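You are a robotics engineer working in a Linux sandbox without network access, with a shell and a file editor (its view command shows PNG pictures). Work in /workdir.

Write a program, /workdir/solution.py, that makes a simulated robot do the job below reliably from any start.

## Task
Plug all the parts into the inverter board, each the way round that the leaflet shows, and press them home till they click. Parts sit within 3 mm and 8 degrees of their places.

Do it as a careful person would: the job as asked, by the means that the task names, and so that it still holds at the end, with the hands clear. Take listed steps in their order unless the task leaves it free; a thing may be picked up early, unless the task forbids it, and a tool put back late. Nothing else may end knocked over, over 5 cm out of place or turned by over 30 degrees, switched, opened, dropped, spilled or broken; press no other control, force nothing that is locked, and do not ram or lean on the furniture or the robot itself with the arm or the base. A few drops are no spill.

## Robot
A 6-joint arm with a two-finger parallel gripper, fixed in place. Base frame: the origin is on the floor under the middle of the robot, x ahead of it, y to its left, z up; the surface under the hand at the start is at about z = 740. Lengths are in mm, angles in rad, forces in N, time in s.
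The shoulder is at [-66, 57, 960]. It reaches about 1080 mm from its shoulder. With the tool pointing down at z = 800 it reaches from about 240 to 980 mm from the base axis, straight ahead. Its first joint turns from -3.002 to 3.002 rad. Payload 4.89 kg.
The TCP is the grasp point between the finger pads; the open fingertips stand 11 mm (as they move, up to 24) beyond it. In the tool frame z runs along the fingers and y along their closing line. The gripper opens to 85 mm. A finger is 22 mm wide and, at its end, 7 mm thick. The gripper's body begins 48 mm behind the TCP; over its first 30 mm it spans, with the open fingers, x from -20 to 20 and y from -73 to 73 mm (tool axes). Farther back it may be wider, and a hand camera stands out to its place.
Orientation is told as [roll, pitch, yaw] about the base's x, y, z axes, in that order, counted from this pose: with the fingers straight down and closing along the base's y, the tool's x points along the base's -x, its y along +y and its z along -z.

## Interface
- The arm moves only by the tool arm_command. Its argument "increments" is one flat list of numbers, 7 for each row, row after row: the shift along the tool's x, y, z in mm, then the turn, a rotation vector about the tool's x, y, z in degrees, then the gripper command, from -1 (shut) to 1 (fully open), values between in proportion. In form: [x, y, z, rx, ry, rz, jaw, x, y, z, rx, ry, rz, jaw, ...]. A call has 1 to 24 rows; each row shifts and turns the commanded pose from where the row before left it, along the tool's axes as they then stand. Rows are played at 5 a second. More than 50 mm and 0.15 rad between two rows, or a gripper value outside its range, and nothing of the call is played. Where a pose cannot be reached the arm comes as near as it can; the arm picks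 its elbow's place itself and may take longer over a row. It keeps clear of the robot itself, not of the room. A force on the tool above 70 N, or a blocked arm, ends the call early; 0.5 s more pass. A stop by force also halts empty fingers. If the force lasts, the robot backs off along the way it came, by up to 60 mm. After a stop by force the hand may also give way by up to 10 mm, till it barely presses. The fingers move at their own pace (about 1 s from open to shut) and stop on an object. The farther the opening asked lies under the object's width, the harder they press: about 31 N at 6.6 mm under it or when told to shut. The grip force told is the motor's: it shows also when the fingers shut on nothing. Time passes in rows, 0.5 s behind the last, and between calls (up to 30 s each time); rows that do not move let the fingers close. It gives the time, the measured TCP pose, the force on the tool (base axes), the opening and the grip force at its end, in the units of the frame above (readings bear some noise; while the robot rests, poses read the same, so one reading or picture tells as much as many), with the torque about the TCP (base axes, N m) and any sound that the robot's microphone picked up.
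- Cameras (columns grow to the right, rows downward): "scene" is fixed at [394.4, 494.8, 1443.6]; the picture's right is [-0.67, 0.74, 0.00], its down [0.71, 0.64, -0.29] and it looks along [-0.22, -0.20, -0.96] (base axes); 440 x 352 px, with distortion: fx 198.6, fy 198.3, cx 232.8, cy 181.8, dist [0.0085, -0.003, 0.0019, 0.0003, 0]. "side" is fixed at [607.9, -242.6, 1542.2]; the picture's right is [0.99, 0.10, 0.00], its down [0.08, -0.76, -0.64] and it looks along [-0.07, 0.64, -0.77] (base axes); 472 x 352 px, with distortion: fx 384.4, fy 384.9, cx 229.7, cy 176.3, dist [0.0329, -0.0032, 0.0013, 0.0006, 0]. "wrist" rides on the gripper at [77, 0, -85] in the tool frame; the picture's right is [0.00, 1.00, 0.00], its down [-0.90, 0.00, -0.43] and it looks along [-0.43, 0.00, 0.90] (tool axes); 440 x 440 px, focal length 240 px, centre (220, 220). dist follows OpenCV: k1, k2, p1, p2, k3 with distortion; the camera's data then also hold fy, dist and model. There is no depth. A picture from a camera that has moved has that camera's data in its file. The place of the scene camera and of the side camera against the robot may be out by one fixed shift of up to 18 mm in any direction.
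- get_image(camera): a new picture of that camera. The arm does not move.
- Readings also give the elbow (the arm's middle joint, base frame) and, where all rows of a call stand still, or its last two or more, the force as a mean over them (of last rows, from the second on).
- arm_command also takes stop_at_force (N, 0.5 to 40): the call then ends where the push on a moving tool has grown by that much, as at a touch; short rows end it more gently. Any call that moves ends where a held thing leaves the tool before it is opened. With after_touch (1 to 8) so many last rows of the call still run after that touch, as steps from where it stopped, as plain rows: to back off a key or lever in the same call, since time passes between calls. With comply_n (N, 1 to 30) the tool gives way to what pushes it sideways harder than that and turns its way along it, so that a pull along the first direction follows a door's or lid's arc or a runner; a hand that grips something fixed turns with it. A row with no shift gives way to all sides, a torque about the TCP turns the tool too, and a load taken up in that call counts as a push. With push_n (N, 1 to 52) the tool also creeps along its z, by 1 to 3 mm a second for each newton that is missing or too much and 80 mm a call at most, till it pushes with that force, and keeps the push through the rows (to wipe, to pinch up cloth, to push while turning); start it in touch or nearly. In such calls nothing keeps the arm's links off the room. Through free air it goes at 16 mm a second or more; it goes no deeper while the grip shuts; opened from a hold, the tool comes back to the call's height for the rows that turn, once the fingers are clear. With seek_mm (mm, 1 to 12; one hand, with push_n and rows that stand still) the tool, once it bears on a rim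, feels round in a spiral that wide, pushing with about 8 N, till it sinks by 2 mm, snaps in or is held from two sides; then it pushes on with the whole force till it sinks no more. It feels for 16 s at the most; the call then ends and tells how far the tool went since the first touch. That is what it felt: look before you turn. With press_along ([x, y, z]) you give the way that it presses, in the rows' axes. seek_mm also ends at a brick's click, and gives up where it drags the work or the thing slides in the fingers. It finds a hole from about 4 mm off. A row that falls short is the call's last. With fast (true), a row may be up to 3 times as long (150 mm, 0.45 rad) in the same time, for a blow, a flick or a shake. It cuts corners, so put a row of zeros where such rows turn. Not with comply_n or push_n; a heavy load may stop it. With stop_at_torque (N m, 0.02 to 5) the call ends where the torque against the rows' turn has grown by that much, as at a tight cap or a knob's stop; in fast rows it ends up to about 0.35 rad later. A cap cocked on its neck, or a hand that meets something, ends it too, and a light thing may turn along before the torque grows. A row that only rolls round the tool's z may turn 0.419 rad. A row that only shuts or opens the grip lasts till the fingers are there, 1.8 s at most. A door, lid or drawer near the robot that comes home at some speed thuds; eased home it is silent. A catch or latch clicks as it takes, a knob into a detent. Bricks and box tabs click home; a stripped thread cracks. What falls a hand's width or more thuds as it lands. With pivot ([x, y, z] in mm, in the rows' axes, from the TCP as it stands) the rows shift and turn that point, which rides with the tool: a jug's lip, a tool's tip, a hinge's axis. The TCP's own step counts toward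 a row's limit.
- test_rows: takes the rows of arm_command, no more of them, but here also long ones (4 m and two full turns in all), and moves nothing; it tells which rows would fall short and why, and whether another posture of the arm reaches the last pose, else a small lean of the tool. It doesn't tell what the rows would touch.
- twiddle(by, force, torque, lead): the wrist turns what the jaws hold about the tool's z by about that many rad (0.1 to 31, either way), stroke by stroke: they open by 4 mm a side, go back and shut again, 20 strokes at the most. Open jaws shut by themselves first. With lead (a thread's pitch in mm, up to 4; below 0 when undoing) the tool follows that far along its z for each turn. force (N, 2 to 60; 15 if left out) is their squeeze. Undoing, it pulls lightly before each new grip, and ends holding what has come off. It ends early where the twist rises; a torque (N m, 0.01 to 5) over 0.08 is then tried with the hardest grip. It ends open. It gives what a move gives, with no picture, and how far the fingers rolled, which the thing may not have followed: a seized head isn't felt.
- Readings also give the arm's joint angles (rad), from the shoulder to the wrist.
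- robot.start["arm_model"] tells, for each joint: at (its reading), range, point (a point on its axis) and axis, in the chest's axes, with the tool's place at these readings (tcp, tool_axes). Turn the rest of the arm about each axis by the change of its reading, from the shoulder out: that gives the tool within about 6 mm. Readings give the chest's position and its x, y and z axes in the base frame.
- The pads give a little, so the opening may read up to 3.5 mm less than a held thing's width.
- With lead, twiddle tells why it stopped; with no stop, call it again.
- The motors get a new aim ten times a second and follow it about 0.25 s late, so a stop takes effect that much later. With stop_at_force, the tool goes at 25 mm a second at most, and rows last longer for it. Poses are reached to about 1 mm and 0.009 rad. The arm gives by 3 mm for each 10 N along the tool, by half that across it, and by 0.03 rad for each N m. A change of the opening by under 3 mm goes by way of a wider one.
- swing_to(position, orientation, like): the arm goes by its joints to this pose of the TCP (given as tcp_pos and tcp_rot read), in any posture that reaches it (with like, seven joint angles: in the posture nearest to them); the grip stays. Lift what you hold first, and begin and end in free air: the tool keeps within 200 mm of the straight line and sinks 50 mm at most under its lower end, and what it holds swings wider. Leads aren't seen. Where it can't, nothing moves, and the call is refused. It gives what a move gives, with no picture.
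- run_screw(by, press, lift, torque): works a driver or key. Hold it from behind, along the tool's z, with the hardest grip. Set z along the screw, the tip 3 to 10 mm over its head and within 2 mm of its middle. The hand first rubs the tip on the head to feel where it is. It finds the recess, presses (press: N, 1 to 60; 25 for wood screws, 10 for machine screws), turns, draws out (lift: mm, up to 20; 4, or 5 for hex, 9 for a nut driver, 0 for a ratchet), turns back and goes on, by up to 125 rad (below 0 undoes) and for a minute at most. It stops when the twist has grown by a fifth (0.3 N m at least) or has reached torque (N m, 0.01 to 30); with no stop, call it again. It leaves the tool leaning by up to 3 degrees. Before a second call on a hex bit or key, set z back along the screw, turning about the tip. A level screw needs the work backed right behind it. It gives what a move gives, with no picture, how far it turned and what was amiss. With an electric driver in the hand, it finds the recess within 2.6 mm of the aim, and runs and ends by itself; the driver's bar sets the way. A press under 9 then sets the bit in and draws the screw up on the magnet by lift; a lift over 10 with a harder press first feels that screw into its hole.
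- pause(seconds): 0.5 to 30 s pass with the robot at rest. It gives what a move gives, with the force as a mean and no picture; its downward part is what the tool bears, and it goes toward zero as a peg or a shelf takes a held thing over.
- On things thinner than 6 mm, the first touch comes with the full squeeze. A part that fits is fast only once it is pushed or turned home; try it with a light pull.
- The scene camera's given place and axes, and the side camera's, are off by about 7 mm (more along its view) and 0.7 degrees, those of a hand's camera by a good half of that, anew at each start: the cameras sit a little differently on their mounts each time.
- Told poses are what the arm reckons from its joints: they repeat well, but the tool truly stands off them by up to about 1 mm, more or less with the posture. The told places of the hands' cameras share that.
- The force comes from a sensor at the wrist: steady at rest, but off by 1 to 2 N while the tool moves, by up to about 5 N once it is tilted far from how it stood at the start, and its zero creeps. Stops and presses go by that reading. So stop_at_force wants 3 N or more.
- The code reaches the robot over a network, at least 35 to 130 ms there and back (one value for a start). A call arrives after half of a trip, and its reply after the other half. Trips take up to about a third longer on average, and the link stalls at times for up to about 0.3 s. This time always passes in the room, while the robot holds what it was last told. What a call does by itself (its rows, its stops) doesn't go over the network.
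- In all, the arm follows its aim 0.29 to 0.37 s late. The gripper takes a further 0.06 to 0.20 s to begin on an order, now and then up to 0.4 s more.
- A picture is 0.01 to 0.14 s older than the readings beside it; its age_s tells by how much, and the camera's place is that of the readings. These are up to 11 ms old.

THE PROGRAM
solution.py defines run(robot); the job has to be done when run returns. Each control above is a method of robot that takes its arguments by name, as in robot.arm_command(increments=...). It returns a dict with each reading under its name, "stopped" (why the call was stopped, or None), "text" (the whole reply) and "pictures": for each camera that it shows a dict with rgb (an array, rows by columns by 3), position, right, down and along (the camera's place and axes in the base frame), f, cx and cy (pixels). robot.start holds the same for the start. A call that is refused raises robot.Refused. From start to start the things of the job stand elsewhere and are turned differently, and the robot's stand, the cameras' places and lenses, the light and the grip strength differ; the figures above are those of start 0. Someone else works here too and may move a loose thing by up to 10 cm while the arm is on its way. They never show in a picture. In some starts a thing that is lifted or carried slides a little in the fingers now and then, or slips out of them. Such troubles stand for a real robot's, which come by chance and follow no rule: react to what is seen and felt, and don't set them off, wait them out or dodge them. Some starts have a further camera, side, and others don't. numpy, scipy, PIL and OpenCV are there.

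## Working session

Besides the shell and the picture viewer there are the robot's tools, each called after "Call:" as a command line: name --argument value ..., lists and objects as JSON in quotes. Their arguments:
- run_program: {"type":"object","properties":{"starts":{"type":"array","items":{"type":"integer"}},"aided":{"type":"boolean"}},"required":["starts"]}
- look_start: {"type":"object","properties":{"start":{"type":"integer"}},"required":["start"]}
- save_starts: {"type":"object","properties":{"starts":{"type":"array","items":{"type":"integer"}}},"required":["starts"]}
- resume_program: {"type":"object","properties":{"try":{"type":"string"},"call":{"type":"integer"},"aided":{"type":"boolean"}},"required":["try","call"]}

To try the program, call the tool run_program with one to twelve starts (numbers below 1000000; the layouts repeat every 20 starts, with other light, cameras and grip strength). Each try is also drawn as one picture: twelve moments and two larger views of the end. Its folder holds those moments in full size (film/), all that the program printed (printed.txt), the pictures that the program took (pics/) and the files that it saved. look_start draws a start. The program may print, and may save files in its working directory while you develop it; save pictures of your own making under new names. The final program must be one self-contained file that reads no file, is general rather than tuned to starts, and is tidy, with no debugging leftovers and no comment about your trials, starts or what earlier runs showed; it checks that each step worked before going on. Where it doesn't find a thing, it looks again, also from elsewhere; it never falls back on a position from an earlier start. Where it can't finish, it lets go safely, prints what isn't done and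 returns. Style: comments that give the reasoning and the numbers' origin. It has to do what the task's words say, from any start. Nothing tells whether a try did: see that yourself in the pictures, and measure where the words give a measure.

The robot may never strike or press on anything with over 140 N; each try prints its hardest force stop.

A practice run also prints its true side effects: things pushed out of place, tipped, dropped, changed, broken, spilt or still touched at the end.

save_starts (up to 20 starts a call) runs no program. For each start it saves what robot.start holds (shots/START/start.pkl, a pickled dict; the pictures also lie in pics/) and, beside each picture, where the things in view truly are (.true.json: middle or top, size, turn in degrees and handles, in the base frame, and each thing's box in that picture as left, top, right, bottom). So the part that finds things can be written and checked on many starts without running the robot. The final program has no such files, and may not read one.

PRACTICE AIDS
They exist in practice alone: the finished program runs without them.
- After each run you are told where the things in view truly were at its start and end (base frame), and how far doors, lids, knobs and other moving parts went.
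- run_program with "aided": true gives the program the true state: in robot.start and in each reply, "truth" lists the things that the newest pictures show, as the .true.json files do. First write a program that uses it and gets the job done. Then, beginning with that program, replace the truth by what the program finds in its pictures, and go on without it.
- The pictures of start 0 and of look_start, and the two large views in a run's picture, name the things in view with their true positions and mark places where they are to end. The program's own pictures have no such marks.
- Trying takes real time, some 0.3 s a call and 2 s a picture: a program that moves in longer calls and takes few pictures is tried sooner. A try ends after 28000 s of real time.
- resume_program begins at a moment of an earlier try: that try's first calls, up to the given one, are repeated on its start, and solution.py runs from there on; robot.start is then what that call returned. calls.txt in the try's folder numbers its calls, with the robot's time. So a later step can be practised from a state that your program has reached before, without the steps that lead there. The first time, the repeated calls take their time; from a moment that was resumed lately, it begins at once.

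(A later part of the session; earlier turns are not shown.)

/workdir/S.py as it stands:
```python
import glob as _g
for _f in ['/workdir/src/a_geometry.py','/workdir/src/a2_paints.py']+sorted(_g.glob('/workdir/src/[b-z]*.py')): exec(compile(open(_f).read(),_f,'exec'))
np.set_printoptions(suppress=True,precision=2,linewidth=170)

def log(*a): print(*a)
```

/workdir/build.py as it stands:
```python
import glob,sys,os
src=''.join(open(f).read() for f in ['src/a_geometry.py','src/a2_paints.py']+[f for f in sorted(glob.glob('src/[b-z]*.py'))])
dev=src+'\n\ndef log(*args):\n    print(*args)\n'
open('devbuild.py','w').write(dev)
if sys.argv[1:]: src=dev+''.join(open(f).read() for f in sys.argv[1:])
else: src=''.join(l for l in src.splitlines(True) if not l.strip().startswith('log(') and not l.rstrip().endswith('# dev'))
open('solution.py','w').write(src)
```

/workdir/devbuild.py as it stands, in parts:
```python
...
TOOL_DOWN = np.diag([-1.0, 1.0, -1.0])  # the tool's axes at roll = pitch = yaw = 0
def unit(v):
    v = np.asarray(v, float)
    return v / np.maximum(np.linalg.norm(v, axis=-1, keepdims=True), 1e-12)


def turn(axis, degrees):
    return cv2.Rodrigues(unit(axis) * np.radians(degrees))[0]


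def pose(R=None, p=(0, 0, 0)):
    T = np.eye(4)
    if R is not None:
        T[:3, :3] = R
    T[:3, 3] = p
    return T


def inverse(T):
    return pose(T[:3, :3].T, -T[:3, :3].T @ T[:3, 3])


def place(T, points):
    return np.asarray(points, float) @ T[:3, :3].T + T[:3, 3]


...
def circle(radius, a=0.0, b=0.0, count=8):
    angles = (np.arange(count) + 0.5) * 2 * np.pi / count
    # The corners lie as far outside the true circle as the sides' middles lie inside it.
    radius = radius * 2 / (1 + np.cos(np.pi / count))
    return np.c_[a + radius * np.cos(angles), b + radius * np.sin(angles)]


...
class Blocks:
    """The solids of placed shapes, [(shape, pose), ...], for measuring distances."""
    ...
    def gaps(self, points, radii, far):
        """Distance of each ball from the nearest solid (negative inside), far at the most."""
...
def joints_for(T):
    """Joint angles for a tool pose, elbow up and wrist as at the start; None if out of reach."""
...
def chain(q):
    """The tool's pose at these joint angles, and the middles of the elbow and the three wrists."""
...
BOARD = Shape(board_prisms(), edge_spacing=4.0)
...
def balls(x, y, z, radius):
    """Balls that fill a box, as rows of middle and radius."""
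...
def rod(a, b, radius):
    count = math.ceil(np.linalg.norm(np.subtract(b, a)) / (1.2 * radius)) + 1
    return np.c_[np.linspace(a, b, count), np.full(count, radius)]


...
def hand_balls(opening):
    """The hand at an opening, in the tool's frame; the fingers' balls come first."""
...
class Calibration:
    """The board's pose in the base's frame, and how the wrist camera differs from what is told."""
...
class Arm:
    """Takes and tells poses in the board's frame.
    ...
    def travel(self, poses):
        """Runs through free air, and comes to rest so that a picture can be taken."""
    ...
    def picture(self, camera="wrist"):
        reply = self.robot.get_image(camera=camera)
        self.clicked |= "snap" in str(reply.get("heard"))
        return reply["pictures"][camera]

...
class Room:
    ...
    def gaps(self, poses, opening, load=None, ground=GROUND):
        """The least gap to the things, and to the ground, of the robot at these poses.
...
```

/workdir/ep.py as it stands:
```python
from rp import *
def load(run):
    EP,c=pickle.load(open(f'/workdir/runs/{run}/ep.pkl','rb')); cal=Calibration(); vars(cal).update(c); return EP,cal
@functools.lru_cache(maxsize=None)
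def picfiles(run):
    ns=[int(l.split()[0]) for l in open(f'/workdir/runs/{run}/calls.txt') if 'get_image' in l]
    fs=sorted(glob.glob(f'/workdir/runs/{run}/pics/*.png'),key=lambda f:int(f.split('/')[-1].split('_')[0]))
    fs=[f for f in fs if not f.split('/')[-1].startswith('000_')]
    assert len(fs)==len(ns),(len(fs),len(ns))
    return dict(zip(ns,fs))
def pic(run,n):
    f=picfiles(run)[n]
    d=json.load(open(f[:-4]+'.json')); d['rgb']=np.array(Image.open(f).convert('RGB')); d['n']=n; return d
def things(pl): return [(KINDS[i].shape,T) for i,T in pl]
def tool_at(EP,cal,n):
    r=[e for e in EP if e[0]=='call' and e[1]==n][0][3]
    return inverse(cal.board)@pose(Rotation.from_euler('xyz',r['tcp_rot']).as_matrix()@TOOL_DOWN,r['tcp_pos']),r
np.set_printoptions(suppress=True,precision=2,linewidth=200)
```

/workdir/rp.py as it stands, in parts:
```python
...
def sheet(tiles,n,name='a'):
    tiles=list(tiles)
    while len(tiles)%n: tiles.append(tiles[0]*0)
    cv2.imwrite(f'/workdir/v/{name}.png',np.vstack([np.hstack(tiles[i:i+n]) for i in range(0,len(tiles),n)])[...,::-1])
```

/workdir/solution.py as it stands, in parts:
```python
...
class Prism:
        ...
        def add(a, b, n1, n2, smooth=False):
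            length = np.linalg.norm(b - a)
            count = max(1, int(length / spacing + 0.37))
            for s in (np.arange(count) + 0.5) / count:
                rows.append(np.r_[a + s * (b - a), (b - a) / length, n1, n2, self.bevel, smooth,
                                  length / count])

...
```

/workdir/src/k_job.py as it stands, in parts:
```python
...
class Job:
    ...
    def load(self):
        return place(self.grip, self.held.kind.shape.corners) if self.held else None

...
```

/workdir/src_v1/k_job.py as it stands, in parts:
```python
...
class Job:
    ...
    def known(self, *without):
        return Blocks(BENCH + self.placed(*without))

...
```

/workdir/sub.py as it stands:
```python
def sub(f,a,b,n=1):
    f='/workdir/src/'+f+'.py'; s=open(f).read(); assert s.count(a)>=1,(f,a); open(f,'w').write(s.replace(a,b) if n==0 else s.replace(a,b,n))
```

```bash
cd /workdir && export OMP_NUM_THREADS=1 && python3 - <<'E'
from rp import *
rows=[]
for n in range(20):
    s=pickle.load(open(f'shots/{n}/start.pkl','rb'))
    T=pose(Rotation.from_euler('xyz',s['tcp_rot']).as_matrix()@TOOL_DOWN,s['tcp_pos'])
    for cam in ('side','scene'):
        if cam not in s['pictures']: continue
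        p=s['pictures'][cam]; A=np.array([p['right'],p['down'],p['along']]); c=place(T,(0,0,-110)); l=A@(c-p['position'])
        px=np.array([p['cx'],p['cy']])+p['f']*l[:2]/l[2]
        if (px>25).all() and (px<np.array(p['rgb'].shape[1::-1])-25).all():
            d=unit(np.array(p['position'])-c)@T[:3,:3]
            rows.append((p['f']/l[2]*np.sqrt(1-d[2]**2),n,cam,px,p['f']/l[2],p,T,A,d))
rows.sort(key=lambda r:-r[0]); tiles=[]
for _,n,cam,px,sc,p,T,A,d in rows[:8]:
    print(n,cam,round(sc,2),d)
    size=360; s=size/(260*sc); M=np.array([[s,0,size/2-s*px[0]],[0,s,size/2-s*px[1]]]); im=cv2.warpAffine(p['rgb'],M,(size,size),flags=cv2.INTER_CUBIC)
    im=(255*(im/255)**0.6).astype(np.uint8).copy()
    for q,col in (((-53,-16,-110),(255,0,0)),((0,0,-110),(0,255,0)),((0,0,0),(0,255,0)),((77,0,-85),(0,255,255))):
        l=A@(place(T,q)-p['position']); u=M@np.r_[np.array([p['cx'],p['cy']])+p['f']*l[:2]/l[2],1]; cv2.circle(im,u.astype(int).tolist(),3,col,-1)
    tiles.append(im)
sheet(tiles,4)
E
```

```text
10 side 0.8 [ 0.89 -0.21 -0.4 ]
14 side 0.66 [ 0.79  0.53 -0.32]
16 scene 0.76 [ 0.42  0.59 -0.68]
10 scene 0.79 [-0.36  0.51 -0.78]
7 scene 0.67 [ 0.58  0.43 -0.69]
17 side 0.49 [ 0.92 -0.29 -0.26]
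12 side 0.61 [ 0.66  0.37 -0.65]
1 scene 0.73 [-0.55 -0.31 -0.78]
```

View /workdir/v/a.png

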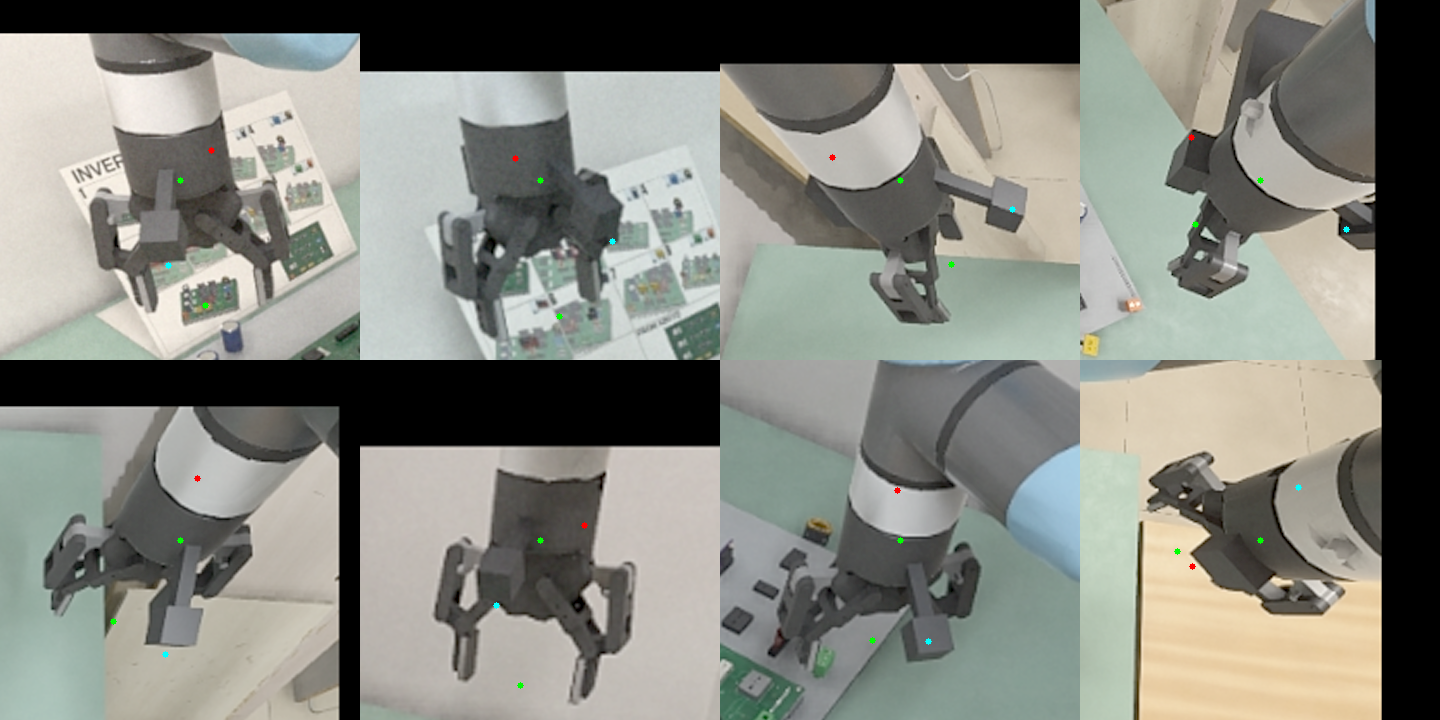

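```bash
cd /workdir && export OMP_NUM_THREADS=1 && python3 - <<'E'
from rp import *
np.set_printoptions(suppress=True,precision=2,linewidth=200)
for n in range(20):
    s=pickle.load(open(f'shots/{n}/start.pkl','rb'))
    if 'side' not in s['pictures']: continue
    p=s['pictures']['side']; best=None
    for d in range(250,700,25):
        for a in np.arange(-0.35,0.36,0.1):
          for b in np.arange(-0.3,0.31,0.1):
            c=np.array(p['position'])+d*(np.array(p['along'])+a*np.array(p['right'])+b*np.array(p['down']))
            T=pose(TOOL_DOWN,c-110*Z)
            if T[2,3]>950 and joints_for(T) is not None and best is None: best=(d,a,b,T[:3,3])
    print(n,np.array(p['position']),np.array(p['along']),round(p['f']),np.array(s['tcp_pos']),best)
E
```

```text
0 [ 607.9 -242.6 1542.2] [-0.07  0.64 -0.77] 384 [ 115.4  445.5 1055.4] (250, np.float64(-0.35), np.float64(-0.3), array([ 498.68,  -34.67, 1288.58]))
1 [ 740.4 -291.7 1541.9] [-0.09  0.71 -0.7 ] 418 [ 221.5  589.6 1085.8] (250, np.float64(-0.35), np.float64(-0.3), array([ 623.57,  -74.24, 1310.08]))
2 [-157.2  454.9 1439.1] [ 0.72 -0.12 -0.68] 343 [ 522.5  205.3 1043.5] (250, np.float64(-0.35), np.float64(-0.3), array([  88.36,  503.52, 1214.57]))
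3 [ 731.7  527.9 1900.3] [-0.09 -0.55 -0.83] 465 [ 559.8   39.  1099.1] (475, np.float64(0.3500000000000001), np.float64(5.551115123125783e-17), array([ 524.89,  291.13, 1397.33]))
4 [ 404.6  421.2 1516.1] [ 0.17 -0.63 -0.76] 324 [ 417.1 -336.9 1041.5] (250, np.float64(-0.35), np.float64(-0.3), array([ 546.5 ,  232.31, 1264.78]))
5 [ 726.4  120.1 1622.3] [-0.41  0.49 -0.77] 423 [-183.9  557.5 1026. ] (250, np.float64(-0.35), np.float64(-0.3), array([ 519.53,  229.76, 1367.51]))
6 [-106.9  342.3 1892. ] [ 0.55 -0.11 -0.83] 473 [ 550.9 -104.7 1103.8] (275, np.float64(0.15000000000000002), np.float64(0.3000000000000001), array([ -30.94,  285.48, 1507.9 ]))
7 [-236.4  334.8 1639.9] [ 0.49  0.23 -0.84] 350 [ 298.1  322.3 1046.4] (250, np.float64(-0.35), np.float64(-0.3), array([ -92.47,  497.82, 1361.11]))
8 [ 782.9  -69.8 1643.4] [-0.2   0.47 -0.86] 333 [ 145.2  545.  1032.2] (250, np.float64(-0.35), np.float64(-0.3), array([ 627.1 ,   71.48, 1355.77]))
9 [ 136.3  490.9 1903.3] [ 0.33 -0.47 -0.82] 473 [ 446.8 -307.3 1063.4] (300, np.float64(0.3500000000000001), np.float64(0.3000000000000001), array([ 107.63,  350.13, 1495.84]))
10 [-193.8  355.2 1399.3] [ 0.79 -0.07 -0.61] 402 [ 284.4  468.2 1077.2] (275, np.float64(-0.35), np.float64(-0.3), array([  82.21,  428.12, 1188.34]))
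11 [  17.9  475.2 1570.5] [ 0.61 -0.16 -0.77] 334 [ 645.6  -26.8 1071.7] (250, np.float64(-0.35), np.float64(-0.3), array([ 249.85,  504.72, 1315.23]))
12 [  16.2  534.9 1618.6] [ 0.61 -0.1  -0.78] 400 [ 473.5  283.8 1060. ] (250, np.float64(-0.35), np.float64(-0.19999999999999998), array([ 222.8 ,  589.36, 1344.26]))
13 [ 738.7 -192.8 1563. ] [-0.25  0.55 -0.8 ] 402 [ 197.6  432.2 1032. ] (250, np.float64(-0.35), np.float64(-0.3), array([ 572.69,  -37.45, 1297.8 ]))
14 [  92.8  457.5 1389. ] [ 0.55 -0.6  -0.59] 410 [ 613.1  105.  1067.7] (250, np.float64(-0.35), np.float64(-0.3), array([ 323.95,  335.34, 1192.85]))
15 [-357.3  673.8 1687.6] [ 0.71 -0.24 -0.66] 473 [ 490.6  299.3 1067.9] (275, np.float64(0.2500000000000001), np.float64(0.3000000000000001), array([-233.92,  559.74, 1334.85]))
16 [-424.7  348.4 1469.9] [ 0.69  0.23 -0.69] 352 [ 370.8  433.6 1090.1] (250, np.float64(-0.35), np.float64(-0.3), array([-230.47,  504.66, 1243.1 ]))
17 [-341.4  120.8 1348.8] [ 0.69  0.4  -0.6 ] 361 [ 404.2  351.4 1031.4] (425, np.float64(-0.35), np.float64(-0.3), array([ -56.29,  458.7 , 1085.34]))
18 [ 169.2 -714.9 1594.7] [ 0.42  0.45 -0.79] 387 [530.6 178.3 996.6] (250, np.float64(-0.35), np.float64(-0.3), array([ 251.12, -499.08, 1334.71]))
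19 [-411.3  480.2 1703.2] [ 0.74 -0.11 -0.66] 473 [ 505.7  273.5 1099.9] (250, np.float64(-0.14999999999999997), np.float64(0.3000000000000001), array([-269.95,  497.81, 1371.28]))
```

```bash
cd /workdir && export OMP_NUM_THREADS=1 && cat > probe_hand.py <<'E'


def run(robot):
    arm = Arm(robot, Calibration()); p = robot.start["pictures"]["side"]
    al, dn, rt = (unit(p[k]) for k in ("along", "down", "right"))
    c = np.array(p["position"]) + 360 * al + 30 * dn
    import pickle; out = []
    for deg in (0, 45, 90, -45, -90, 180):
        x = turn(dn, deg) @ al; R = Rotation.from_matrix(np.array([x, np.cross(dn, x), dn]).T).as_matrix()
        T = pose(R, c + 110 * dn); q = joints_for(T)
        print(deg, q)
        if q is None: continue
        q0 = joints_for(arm.aim); n = int(np.abs(q - q0).max() / 0.07) + 2
        arm.travel([chain(q0 + (q - q0) * s)[0] for s in np.linspace(0, 1, n)[1:]])
        out.append((deg, arm.tool, arm.picture("side")))
    pickle.dump(out, open("hand.pkl", "wb"))
E
python3 build.py probe_hand.py
```

```text
(no output)
```

Call:
run_program --starts '[14]' --aided true

```text
start 14: the program ran to its end; ended at 51 s after 18 calls; force stops 0; side effects: none; picture: runs/021_start14/film.png
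truly, at the start (base frame, mm): gate driver card middle [685.0, 0.0, 771.0], turned -90.0 degrees; gate driver card middle [685.0, 70.0, 771.0], turned -90.0 degrees; gate driver card middle [685.0, -400.0, 771.0], turned -90.0 degrees; gate driver card middle [685.0, -470.0, 771.0], turned -90.0 degrees; round capacitor middle [679.0, 247.0, 763.0], turned 9.0 degrees; round capacitor middle [507.0, 124.0, 771.0], turned -75.0 degrees; round capacitor middle [727.0, 2.0, 771.0], turned -103.0 degrees; ring choke middle [472.0, -542.0, 757.0], turned -8.0 degrees; current sensor middle [604.0, -627.0, 747.0], turned 115.0 degrees; control card middle [549.0, -410.0, 774.0], turned -90.0 degrees; black relay middle [492.0, -363.0, 765.0], turned -178.0 degrees; yellow fuse middle [700.0, -59.0, 752.0], turned -115.0 degrees; yellow fuse middle [510.0, 208.0, 747.0], turned 54.0 degrees; orange terminal block middle [465.0, 41.0, 763.0], turned -18.0 degrees; green terminal block middle [484.0, -440.0, 763.0], turned 92.0 degrees; inverter main board middle [570.0, -200.0, 770.0], turned -90.0 degrees
truly, at the end (base frame, mm): gate driver card middle [685.0, 0.0, 771.0], turned -90.0 degrees; gate driver card middle [685.0, 70.0, 771.0], turned -90.0 degrees; gate driver card middle [685.0, -400.0, 771.0], turned -90.0 degrees; gate driver card middle [685.0, -470.0, 771.0], turned -90.0 degrees; round capacitor middle [679.0, 247.0, 763.0], turned 9.0 degrees; round capacitor middle [507.0, 124.0, 771.0], turned -75.0 degrees; round capacitor middle [727.0, 2.0, 771.0], turned -103.0 degrees; ring choke middle [472.0, -542.0, 757.0], turned -8.0 degrees; current sensor middle [604.0, -627.0, 747.0], turned 115.0 degrees; control card middle [549.0, -410.0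, 774.0], turned -90.0 degrees; black relay middle [492.0, -363.0, 765.0], turned -178.0 degrees; yellow fuse middle [700.0, -59.0, 752.0], turned -115.0 degrees; yellow fuse middle [510.0, 208.0, 747.0], turned 54.0 degrees; orange terminal block middle [465.0, 41.0, 763.0], turned -18.0 degrees; green terminal block middle [484.0, -440.0, 763.0], turned 92.0 degrees
0 [ 0.2234832  -0.42316562  2.13089808  1.361685    1.03587271 -2.18638537]
45 [ 0.22348045 -0.42317985  2.13090803  1.36170006  1.03586957 -1.40097957]
90 [ 0.22348709 -0.42318821  2.13091169  1.36171718  1.03587714 -0.6155649 ]
-45 [ 0.22349374 -0.42315384  2.13088768  1.36168082  1.03588472 -2.97177783]
-90 [ 0.22350589 -0.42315143  2.1308829   1.36168997  1.03589857  2.52602502]
180 [ 0.22350979 -0.42317402  2.1308965   1.36172215  1.03590301  0.95525283]
```

```bash
cd /workdir && export OMP_NUM_THREADS=1 && python3 build.py && cat > t_hand.py <<'E'
from rp import *
out=pickle.load(open('runs/021_start14/hand.pkl','rb')); tiles=[]
OFF=np.array([float(a) for a in sys.argv[1:3]] or [0,0])
for deg,T,p in out:
    A=np.array([p['right'],p['down'],p['along']]); K=np.array([[p['f'],0,p['cx']-.5],[0,p.get('fy',p['f']),p['cy']-.5],[0,0,1]]); dist=np.array(p['dist'],float)
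    def proj(q): return cv2.projectPoints((place(T,q)-p['position'])@A.T,np.zeros(3),np.zeros(3),K,dist)[0].reshape(-1,2)+OFF
    px=proj(np.array([[0,0,-105.]]))[0]; sc=p['f']/360; size=480; s=size/(240*sc)
    M=np.array([[s,0,size/2-s*px[0]],[0,s,size/2-s*px[1]]]); im=cv2.warpAffine(p['rgb'],M,(size,size),flags=cv2.INTER_CUBIC)
    im=(255*(im/255)**0.5).astype(np.uint8).copy()
    if len(sys.argv)>3:
        h=hand_balls(85); m=np.zeros((size,size),np.uint8); d=((place(T,h[:,:3])-p['position'])@A.T)[:,2]
        for u,r in zip(proj(h[:,:3])@M[:,:2].T+M[:,2],h[:,3]*p['f']/d*s): cv2.circle(m,u.round().astype(int).tolist(),int(round(r)),1,-1)
        im[cv2.morphologyEx(m,cv2.MORPH_GRADIENT,np.ones((2,2),np.uint8))>0]=(255,0,0)
    else:
        ax=X if abs(deg)==90 else Y
        g=np.array([a*ax+z*Z for a in range(-80,81,20) for z in range(-200,1,20)])
        for u,q in zip(proj(g)@M[:,:2].T+M[:,2],g): cv2.circle(im,u.round().astype(int).tolist(),2,(255,0,0) if q@ax==0 or q[2]==-100 else (0,255,255),-1)
    tiles.append(im)
sheet(tiles,3)
E
python3 t_hand.py
```

```text
(no output)
```

View /workdir/v/a.png

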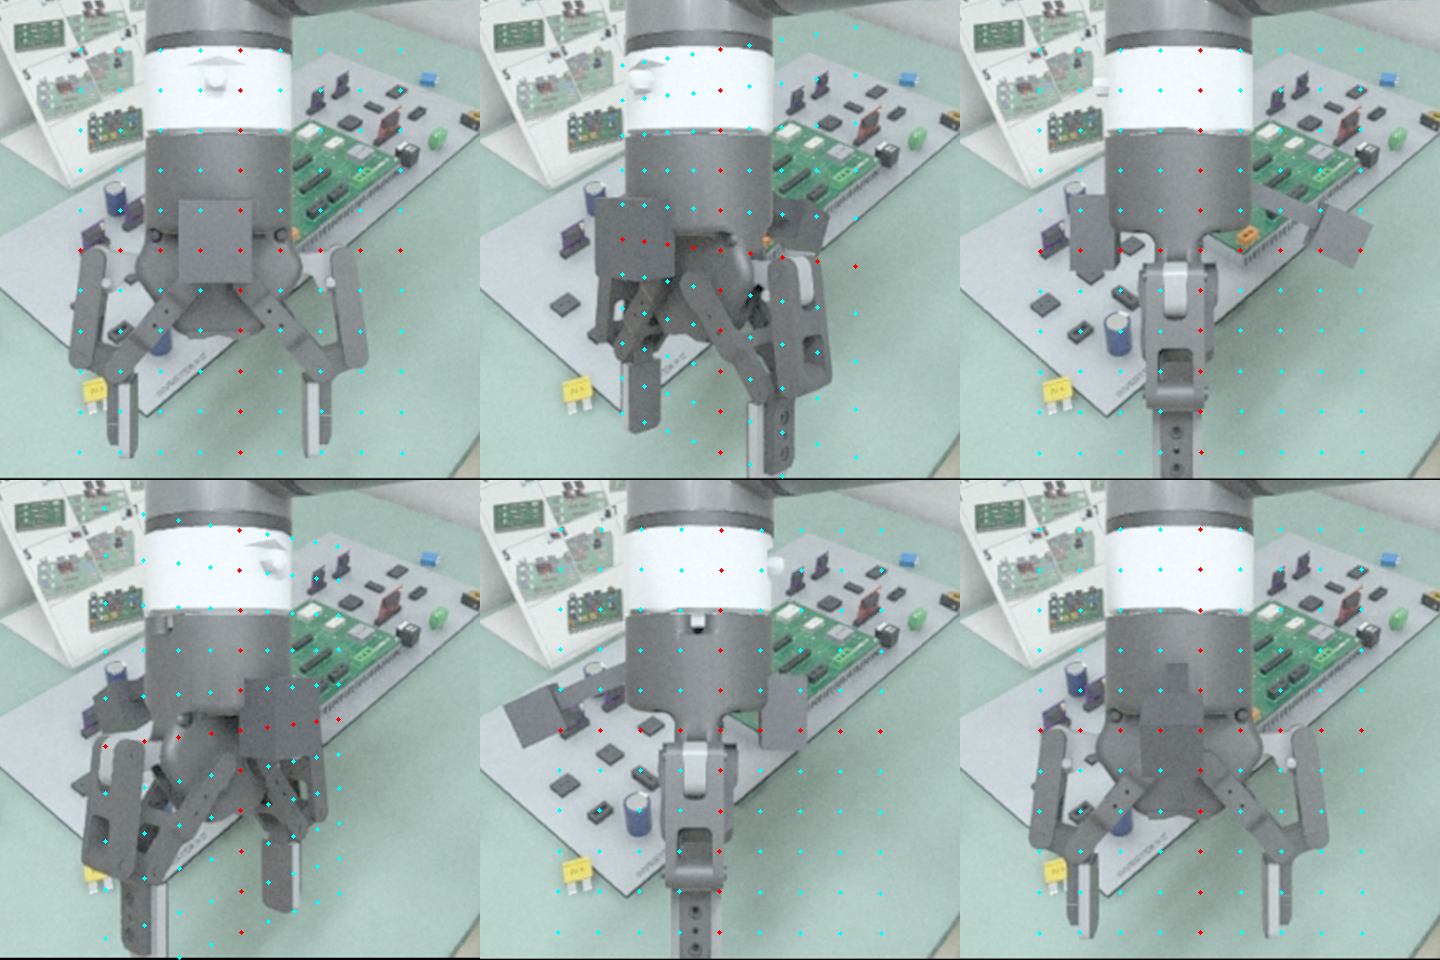

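```bash
cd /workdir && export OMP_NUM_THREADS=1 && python3 - <<'E'
from sub import sub
sub('d_things','''# Palm, motor, coupling and force sensor; then the camera with its strut.
''','''# Palm, motor, coupling and force sensor; the camera with its strut; the box on the other side.
''')
sub('d_things','''rod((40, 0, -125), (80, 0, -105), 10)])''','''rod((40, 0, -125), (80, 0, -105), 10),
                  balls((-54.5, -33), (-17.5, 17.5), (-120.5, -81.5), 6)])''')
E
python3 build.py; python3 t_hand.py -11.5 -8 1; cat > t_box.py <<'E'
from ep import *
import os
B=balls((-53,-30),(-16,16),(-119,-83),1.5)
for run in [r for r in sorted(os.listdir('runs')) if r[:3] in sys.argv[1].split(',')]:
    EP,cal=load(run); known=None; out=[]
    for e in EP:
        if e[0]=='fit' and e[4]: known=Blocks([(BOARD,pose())]+things(e[3][1]))
        if e[0]=='held': known=Blocks([(BOARD,pose())]+things(e[4]))
        if e[0]=='call' and known:
            r=e[3]; T=inverse(cal.board)@pose(Rotation.from_euler('xyz',r['tcp_rot']).as_matrix()@TOOL_DOWN,r['tcp_pos'])
            if T[2,3]>150: continue
            g=known.gaps(place(T,B[:,:3]),1.5,10).min()
            if g<2.5: out.append('#%d %.1f%s'%(e[1],g,'S' if r.get('stopped') else ''))
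    if out: print(run,' '.join(out))
E
python3 t_box.py 013,014,015,020
```

```text
013_start10 #250 2.0S #251 2.1
013_start17 #167 0.2S #168 -0.4S #169 0.5 #370 0.7 #371 1.1
013_start3 #286 2.5S #301 2.4S #318 2.2S #334 1.9S #348 2.1S #362 0.7S #363 0.6
013_start4 #180 0.5S #181 0.4S #182 0.6
013_start5 #351 1.6 #352 1.6
013_start7 #142 0.9S #143 0.8
015_start0 #489 0.9S #490 1.0 #491 1.0
015_start17 #998 2.2 #999 2.3 #1000 2.3 #1655 -0.1 #1656 0.8 #1657 0.8 #1699 0.7S #1700 0.8S #1701 1.0 #1702 1.0
015_start9 #566 2.2S #567 2.2 #568 1.2 #569 1.2
020_start25 #387 1.0S #388 0.7S #431 0.5S #432 0.3S #445 0.8S #446 0.7S
020_start30 #295 0.8 #296 1.1 #297 1.1
```

View /workdir/v/a.png

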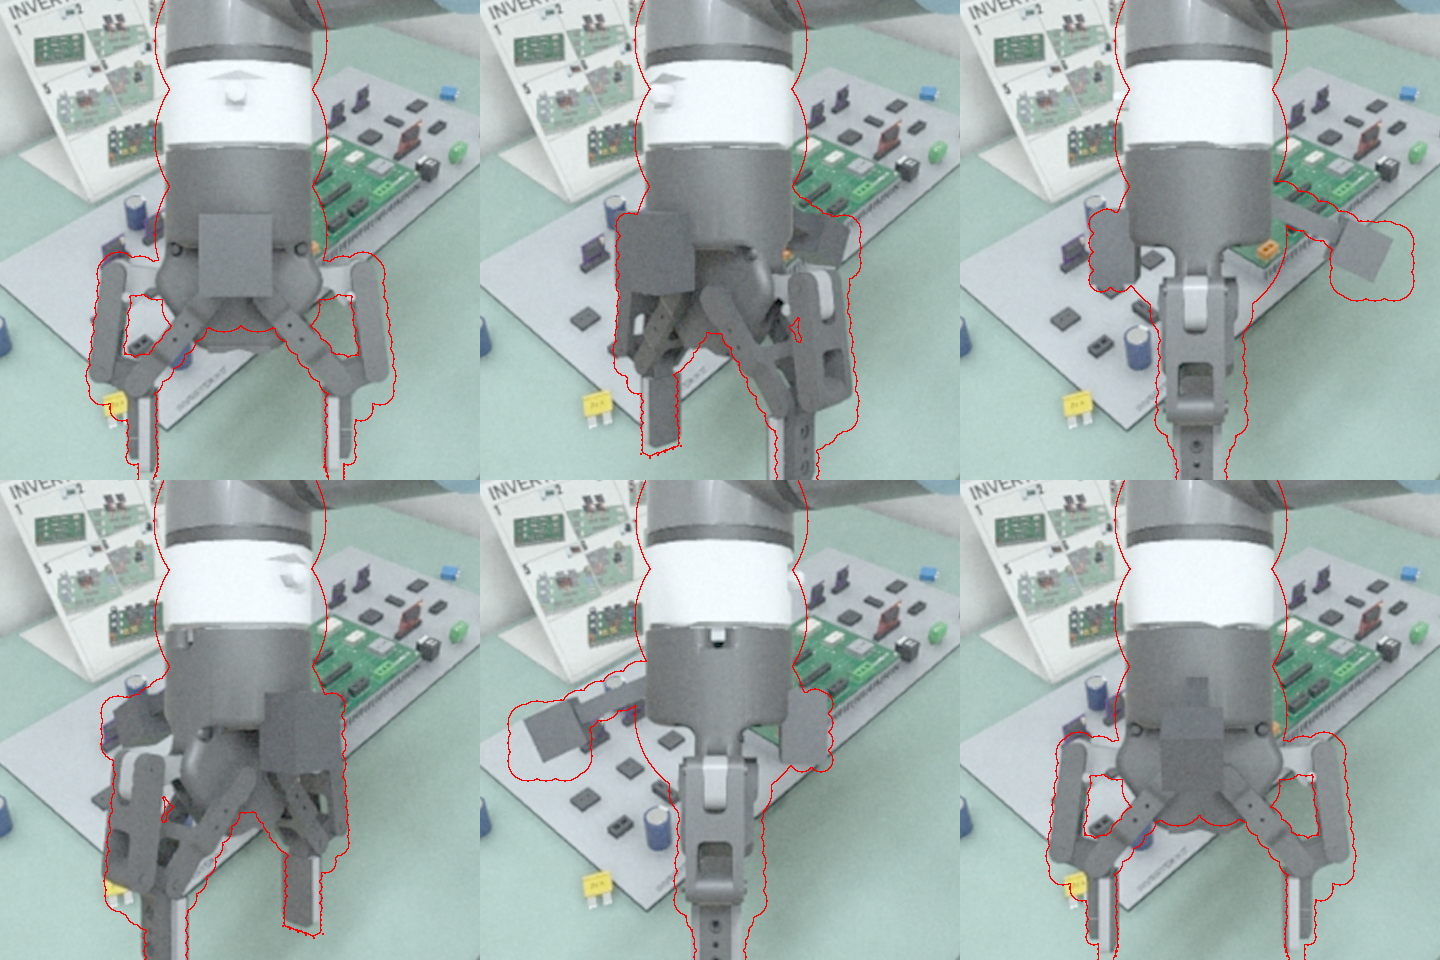

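```bash
cd /workdir && cat sim.py
```

```text
import sys,time,os; sys.path.insert(0,'/workdir'); os.makedirs('/tmp/w',exist_ok=True); os.chdir('/tmp/w')
import fake,S,numpy as np
kw=dict(a.split('=') for a in sys.argv[1:] if '=' in a); kw={k:eval(v) for k,v in kw.items()}
for n in [int(a) for a in sys.argv[1:] if '=' not in a]:
    r=fake.Robot(n,**kw); t=time.time(); S.run(r)
    print('RESULT',n,kw,'seated',sum(p.seated for p in r.parts),'/',len(r.parts),'sim %.0f real %.0f calls %d pics %d'%(r.t,time.time()-t,r.calls,r.pics),[e[0] for e in r.events],flush=True)
```

```bash
cd /workdir && export OMP_NUM_THREADS=1 && grep -n "held_pose\|check_grip\|def __init__" fake.py; mkdir -p /tmp/s; (timeout 3000 python3 sim.py 0 2 4 6 8 10 12 14 16 18 > /tmp/s/e.txt 2>&1 &) ; (timeout 3000 python3 sim.py 5 7 13 15 1 3 9 11 17 19 > /tmp/s/o.txt 2>&1 &) ; sleep 240; grep -h "RESULT\|Error\|again" /tmp/s/e.txt /tmp/s/o.txt | cut -c1-200
```

```text
58:    def __init__(s,n,seed=0,slip=0.0,slide=0.0,mover=0.0,shuffle=False):
RESULT 0 {} seated 15 / 15 sim 718 real 121 calls 369 pics 116 []
RESULT 2 {} seated 15 / 15 sim 658 real 99 calls 334 pics 105 []
RESULT 5 {} seated 15 / 15 sim 669 real 118 calls 351 pics 111 []
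```

```bash
cd /workdir && cat src/f_board.py; python3 -m pyflakes solution.py 2>&1 | head; awk 'length>118{print FILENAME": "FNR": "length}' solution.py | wc -l; awk '{l=length; if(l>100)a++; if(l>110)b++; if(l>120)c++} END{print NR,a,b,c}' solution.py; python3 - <<'E'
import ast,re,collections
src=open('/workdir/solution.py').read(); t=ast.parse(src)
words=collections.Counter(re.findall(r'[A-Za-z_]\w*',re.sub(r'#.*','',re.sub(r'"""[\s\S]*?"""','',src))))
names=set()
for n in ast.walk(t):
    if isinstance(n,(ast.FunctionDef,ast.ClassDef)): names.add(n.name)
    if isinstance(n,ast.Name) and isinstance(n.ctx,ast.Store): names.add(n.id)
    if isinstance(n,ast.Attribute) and isinstance(n.ctx,ast.Store): names.add(n.attr)
print([n for n in names if words[n]<2])
# unused locals
for f in ast.walk(t):
    if isinstance(f,ast.FunctionDef):
        st={n.id for n in ast.walk(f) if isinstance(n,ast.Name) and isinstance(n.ctx,ast.Store)}|{a.arg for a in f.args.args}
        ld={n.id for n in ast.walk(f) if isinstance(n,ast.Name) and isinstance(n.ctx,ast.Load)}
        u=st-ld-{'_','self'}
        if u: print(f.name,u)
at={n.attr for n in ast.walk(t) if isinstance(n,ast.Attribute) and isinstance(n.ctx,ast.Store)}-{n.attr for n in ast.walk(t) if isinstance(n,ast.Attribute) and isinstance(n.ctx,ast.Load)}
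print('attrs',at)
E
```

```text
# ======================================================================================
# Finding the board, and calibrating the wrist camera on it
# ======================================================================================

TABLE_HEIGHT = 740.0


def rough_features(rgb, valid, pixel):
    """Darkness and greenness against the surroundings, which light and colour cast leave alone."""
    logs = np.log(rgb.astype(np.float32) + 12)
    raw = np.dstack([-logs.mean(2), 4 * (logs[..., 1] - logs[..., 0])]) * valid[..., None]
    around = cv2.GaussianBlur(raw, (0, 0), 110 / pixel)
    around /= cv2.GaussianBlur(valid, (0, 0), 110 / pixel)[..., None] + 1e-3
    return np.clip(cv2.GaussianBlur(raw - around * valid[..., None], (0, 0), 1), -0.7, 0.7)


def from_above(picture, middle, half, pixel):
    """The features of a picture of any camera, as seen straight down on the mat's level."""
    steps = np.arange(-round(half / pixel), round(half / pixel) + 1) * pixel
    x, y = np.meshgrid(middle[0] + steps, middle[1] + steps)
    points = np.dstack([x, y, np.full(x.shape, TABLE_HEIGHT + 20)]) - picture["position"]
    local = points @ np.array([picture["right"], picture["down"], picture["along"]]).T
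    slant = local[..., :2] / np.maximum(local[..., 2:], 1)
    # The fixed cameras' distortion stays under two pixels, which does not matter here.
    pixels = slant * picture["f"] + (picture["cx"], picture["cy"])
    clear = np.ones(picture["rgb"].shape[:2], np.float32)
    if "dist" not in picture:
        clear -= View(picture, FULL_OPENING, Calibration()).hand
    valid = (sample(clear, pixels, cv2.BORDER_CONSTANT) > 0.99).astype(np.float32)
    return rough_features(sample(picture["rgb"], pixels), valid, pixel)


def board_template(pixel):
    """The features of the mat with the board and the nests, centred on the board."""
    count = round(700 / pixel)
    x, y = np.meshgrid(*[np.arange(-count, count + 1) * pixel] * 2)
    rgb = np.full((*x.shape, 3), (125, 150, 135), np.float32)
    colours = {"mat": (150, 150, 150), "pcb": (50, 90, 65), "black": (45, 45, 45)}
    for prism in MAT_SHAPE.solids[:1] + BOARD.solids:
        if prism.paint in colours:
            low, high = prism.outline.min(0), prism.outline.max(0)
            rgb[(x > low[0]) & (x < high[0]) & (y > low[1]) & (y < high[1])] = colours[prism.paint]
    features = rough_features(rgb, np.ones(x.shape, np.float32), pixel)
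    left, right, front, back = (count + round(edge / pixel) for edge in (-440, 440, -165, 250))
    return features[front:back, left:right], (count - left, count - front)


def board_roughly(pictures, middle, half, pixel, headings):
    """The board's likeliest pose in a square about a point, and how well it matches (up to 1)."""
    seen = sum(from_above(picture, middle, half, pixel) for picture in pictures)
    template, origin = board_template(pixel)
    centre, best = (len(seen) - 1) / 2, (-1.0, pose())
    for degrees in headings:
        turned = cv2.warpAffine(seen, cv2.getRotationMatrix2D((centre, centre), degrees, 1), seen.shape[:2])
        # A floor under the contrast keeps blank stretches from matching by chance.
        energy = cv2.matchTemplate((turned ** 2).sum(2), np.ones(template.shape[:2], np.float32), cv2.TM_CCORR)
        own = (template ** 2).sum()
        match = cv2.matchTemplate(turned, template, cv2.TM_CCORR) / np.sqrt(own * np.maximum(energy, 0.3 * own))
        _, peak, _, corner = cv2.minMaxLoc(match)
        if peak > best[0]:
            R = turn(Z, degrees)
            offset = R @ np.r_[(np.add(corner, origin) - centre) * pixel, 0]
            best = peak, pose(R, offset + (middle[0], middle[1], TABLE_HEIGHT + MAT_THICKNESS))
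    return best[1], best[0]


def upper_edges():
    """The board's and the nests' top edges; the lower ones drown in shadows and print."""
    shape = Shape(BOARD.prisms, 4.0)
    shape.edges = shape.edges[shape.edges[:, 11] > 0.5]
    return shape


BOARD_EDGES = upper_edges()


def likeliest_move(view, points, directions, slack):
    """The level move, of up to slack mm, that lays the edge points on the most steps in colour."""
    rate = view.pixel_rate(points)
    across = unit(np.einsum("nij,nj->ni", rate, directions))[:, ::-1] * [1, -1]
    offsets = np.arange(-30, 30.01, 0.5)
    profile = sample(view.plain_tones, view.project(points)[:, None] + offsets[:, None] * across[:, None])
    size = steps_in(profile, 4)[1]
    clear = size ** 2 / (size ** 2 + 9)
    rate, middle = np.einsum("ni,nij->nj", across, rate), points.mean(0)
    slopes = np.c_[rate[:, :2], np.cross(points - middle, rate)[:, 2]]
    shifts = np.linspace(-slack, slack, 21)
    moves = np.array(list(itertools.product(shifts, shifts, np.linspace(-slack, slack, 9) / 500)))
    index = np.clip(np.round(2 * moves @ slopes.T).astype(int) + clear.shape[1] // 2, 0, clear.shape[1] - 1)
    x, y, angle = moves[clear[np.arange(len(points)), index].sum(1).argmax()]
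    return twisted(pose(), np.array([x, y, 0, 0, 0, angle]), middle)


def calibrate(views, calibration, slacks):
    """Fits the board's pose and the camera's mount to the views; tells the share of edges met.

    There is a round for each slack: how far (mm) a view may be from agreeing with the rest.
    What is known beforehand: the table is level, and the mount is out by a few mm and about
    half a degree. Turned and tilted views tell the mount's error from the board's.
    """
    firmness = np.r_[[1e-3] * 3, [2e6] * 2, 10, [0.3] * 3, [3e4] * 3]
    for slack in slacks:
        normal, pull, met, count = np.diag(firmness), np.zeros(12), 0, 1
        pull[3:5] = firmness[3:5] * np.cross(Z, calibration.board[2, :3])[:2]
        pull[6:] = -firmness[6:] * twist_between(pose(), calibration.mount_error)
        for view in views:
            points, directions, _ = visible_edges(view, BOARD_EDGES, pose(), view.shows)
            if len(points) < 40:
                continue
            moved = place(likeliest_move(view, points, directions, slack), points) if slack else points
            rate, off, clear = find_edges(view, view.plain_tones, moved, directions, 3 if slack else 2)
            weights = clear / (1 + (off / (1.2 if slack else 0.6)) ** 2) ** 2
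            met, count = met + ((np.abs(off) < 0.7) & (clear > 0.5)).sum(), count + len(off)
            off = off + (rate * (moved - points)).sum(1)
            own_rate = rate @ view.axes.T
            slopes = np.c_[rate, np.cross(points, rate), -own_rate, -np.cross(view.local(points), own_rate)]
            normal += slopes.T @ (slopes * weights[:, None])
            pull += slopes.T @ (weights * off)
        step = np.linalg.solve(normal, pull)
        calibration.board = calibration.board @ twisted(pose(), step[:6], np.zeros(3))
        calibration.mount_error = calibration.mount_error @ twisted(pose(), step[6:], np.zeros(3))
        for view in views:
            view.settle()
    return met / count


def balance_colours(views, calibration):
    """Sets the gains that make the mat read 150, 150, 150."""
    points = np.array([(x, y, 0.0) for x in range(-380, 380, 9) for y in range(-105, 240, 9)
                       if abs(x) > 170 or y > 130])
    colours = []
    for view in views:
        pixels = np.round(view.project(points[view.shows(points)])).astype(int)
        colours.append(view.rgb[pixels[:, 1], pixels[:, 0]])
    colours = np.vstack(colours) + 0.5
    brightness = colours.mean(1)
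    lit = colours[brightness > np.percentile(brightness, 25)]
    tint = np.median(lit / lit.mean(1, keepdims=True), axis=0)
    calibration.gain = (150 / np.median(brightness) / tint).astype(np.float32)
python3.13: No module named pyflakes
6
2456 120 29 4
[]
feel_in {'target'}
attrs set()
```

```bash
cd /workdir && for f in src/*.py; do awk -v f=$f 'length>110 && $0 !~ /^ *log\(/ && $0 !~ /# dev$/ {print f": "$0}' $f; done | cut -c5-; grep -h "RESULT\|Error\|again" /tmp/s/e.txt /tmp/s/o.txt | cut -c1-200
```

```text
d_things.py:         return on_body & (skin[:, 2] > 1) & ~np.isin(skin[:, 7], (PAINT[self.paint], PAINT["print"], PAINT["any"]))
e_pictures.py:                     met = np.minimum(met, 1 - self.likeness[PAINT[kind.paint], row[marked], column[marked]] / 128)
e_pictures.py:         return self.view.shows(points, past_hand=False) & (self.view.local(points)[:, 2] < self.depth[row, column])
f_board.py:         energy = cv2.matchTemplate((turned ** 2).sum(2), np.ones(template.shape[:2], np.float32), cv2.TM_CCORR)
f_board.py:         match = cv2.matchTemplate(turned, template, cv2.TM_CCORR) / np.sqrt(own * np.maximum(energy, 0.3 * own))
g_parts.py:         standing = np.array([stands_in(T, both_ways(kind.nests + kind.seats), 6, 12) is not None for T in poses])
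g_parts.py:         return (self.marks_met(kind, poses) - 0.5 * np.maximum(scores.max() - 0.03 * abs(scores.max()) - scores, 0) +
g_parts.py:         slid = np.array([sight.climb(shape, poses, LEVEL_SEARCH, np.diag([1, 1, 0, 0, 0, 1]))[0] for poses in rests])
g_parts.py:         self.strength = (self.fitting + self.gain + self.edges_met) * plausible * on_table(place(self.pose, shape.middle))
g_parts.py:         whole = shape.skin(2.0)[0][:, 6].sum() / 8 * sum(e.view.scale_at(sight.point) ** 2 for e in sight.evidence)
g_parts.py:         shift += np.linalg.solve(rate.T @ (rate * weights[:, None]) + np.eye(3), rate.T @ (weights * off) - shift)
j_grasps.py:     spreads = [np.linspace(-size / 2, size / 2, math.ceil(size / 1.2) + 1) for size in (high - low) * (1 - closing)]
j_grasps.py:             return blocks.gaps(points, np.tile(fingers[:, 3], len(places)), far).reshape(len(places), -1).min(1)
j_grasps.py:         if any(bearings + (way.costs + gap_cost(stop.finger_room(way)[0])).min() + gap_cost(SLACKS[0]) >= best.cost
j_grasps.py:     goals = [Stop(room, kind, nest, "nest") for nest in nests if np.linalg.norm(nest[:3, 3] - away_from) > 110]
j_grasps.py:     points = np.vstack([foot + ring * (kind.shape.radius + out) + up * Z for out, up in ((0, 7), (12, 7), (20, 25))])
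j_grasps.py:             axes = turn(level(rng.uniform(0, 360)), lean) @ turn(Z, degrees + 90 * rng.integers(2)) @ TOOL_DOWN
k_job.py:             views.append(self.look(point, distances, lambda _, toward: novelty(toward, point, views) + 3 * toward[:, 2]))
k_job.py:             self.calibration.board, match = board_roughly(pictures.values(), (200, 0), 1300, 10, range(0, 360, 5))
k_job.py:         views = [self.look(middle + 40 * Y, (400, 440), lambda axes, toward: 8 * toward[:, 2] + np.abs(axes[:, 0, 1]))]
k_job.py:                 if self.missing(kind) and fit.strength > 1 + 0.5 * doubtful and not near(part.middle, self.parts):
k_job.py:             return novelty(toward, part.middle, views) + (2 * telling(kind, fit.pose, fit.rival, toward) if fit else 0)
k_job.py:             if len(views) > 1 and Sight(views[-1:], known, part.middle, self.rng).denies(kind.shape, part.pose):
k_job.py:         self.held, self.grip = part, shifted(planned, twist_between(planned, grip, kind.shape.middle)[:3] * (1, 0, 1))
k_job.py:             if arm.feel_toward(shifted(arm.aim, (pins + 6 + target[2, 3] - part.pose[2, 3]) * Z), LIGHT_PULL, 8):
k_job.py:         for use, poses in (("nest", self.nests_for(part)), ("floor", lying_poses(part.kind, spot)), ("floor", as_it_is)):
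k_job.py:         move = plan_removal(self.room(culprit), culprit.kind, culprit.pose, self.nests_for(culprit), part.middle)
k_job.py:         part = min(self.loose(kind), key=lambda part: (part.troubles, floor_under(part.middle) < PCB_TOP, part.pose[2, 2] > 0.7,
k_job.py:             seat = stands_in(part.pose, self.seats_for(part), kind.pin_length - 1, (9, 14, 0)[part.troubles % 3])
RESULT 0 {} seated 15 / 15 sim 718 real 121 calls 369 pics 116 []
RESULT 2 {} seated 15 / 15 sim 658 real 99 calls 334 pics 105 []
RESULT 5 {} seated 15 / 15 sim 669 real 118 calls 351 pics 111 []
RESULT 7 {} seated 15 / 15 sim 768 real 140 calls 386 pics 129 []
```

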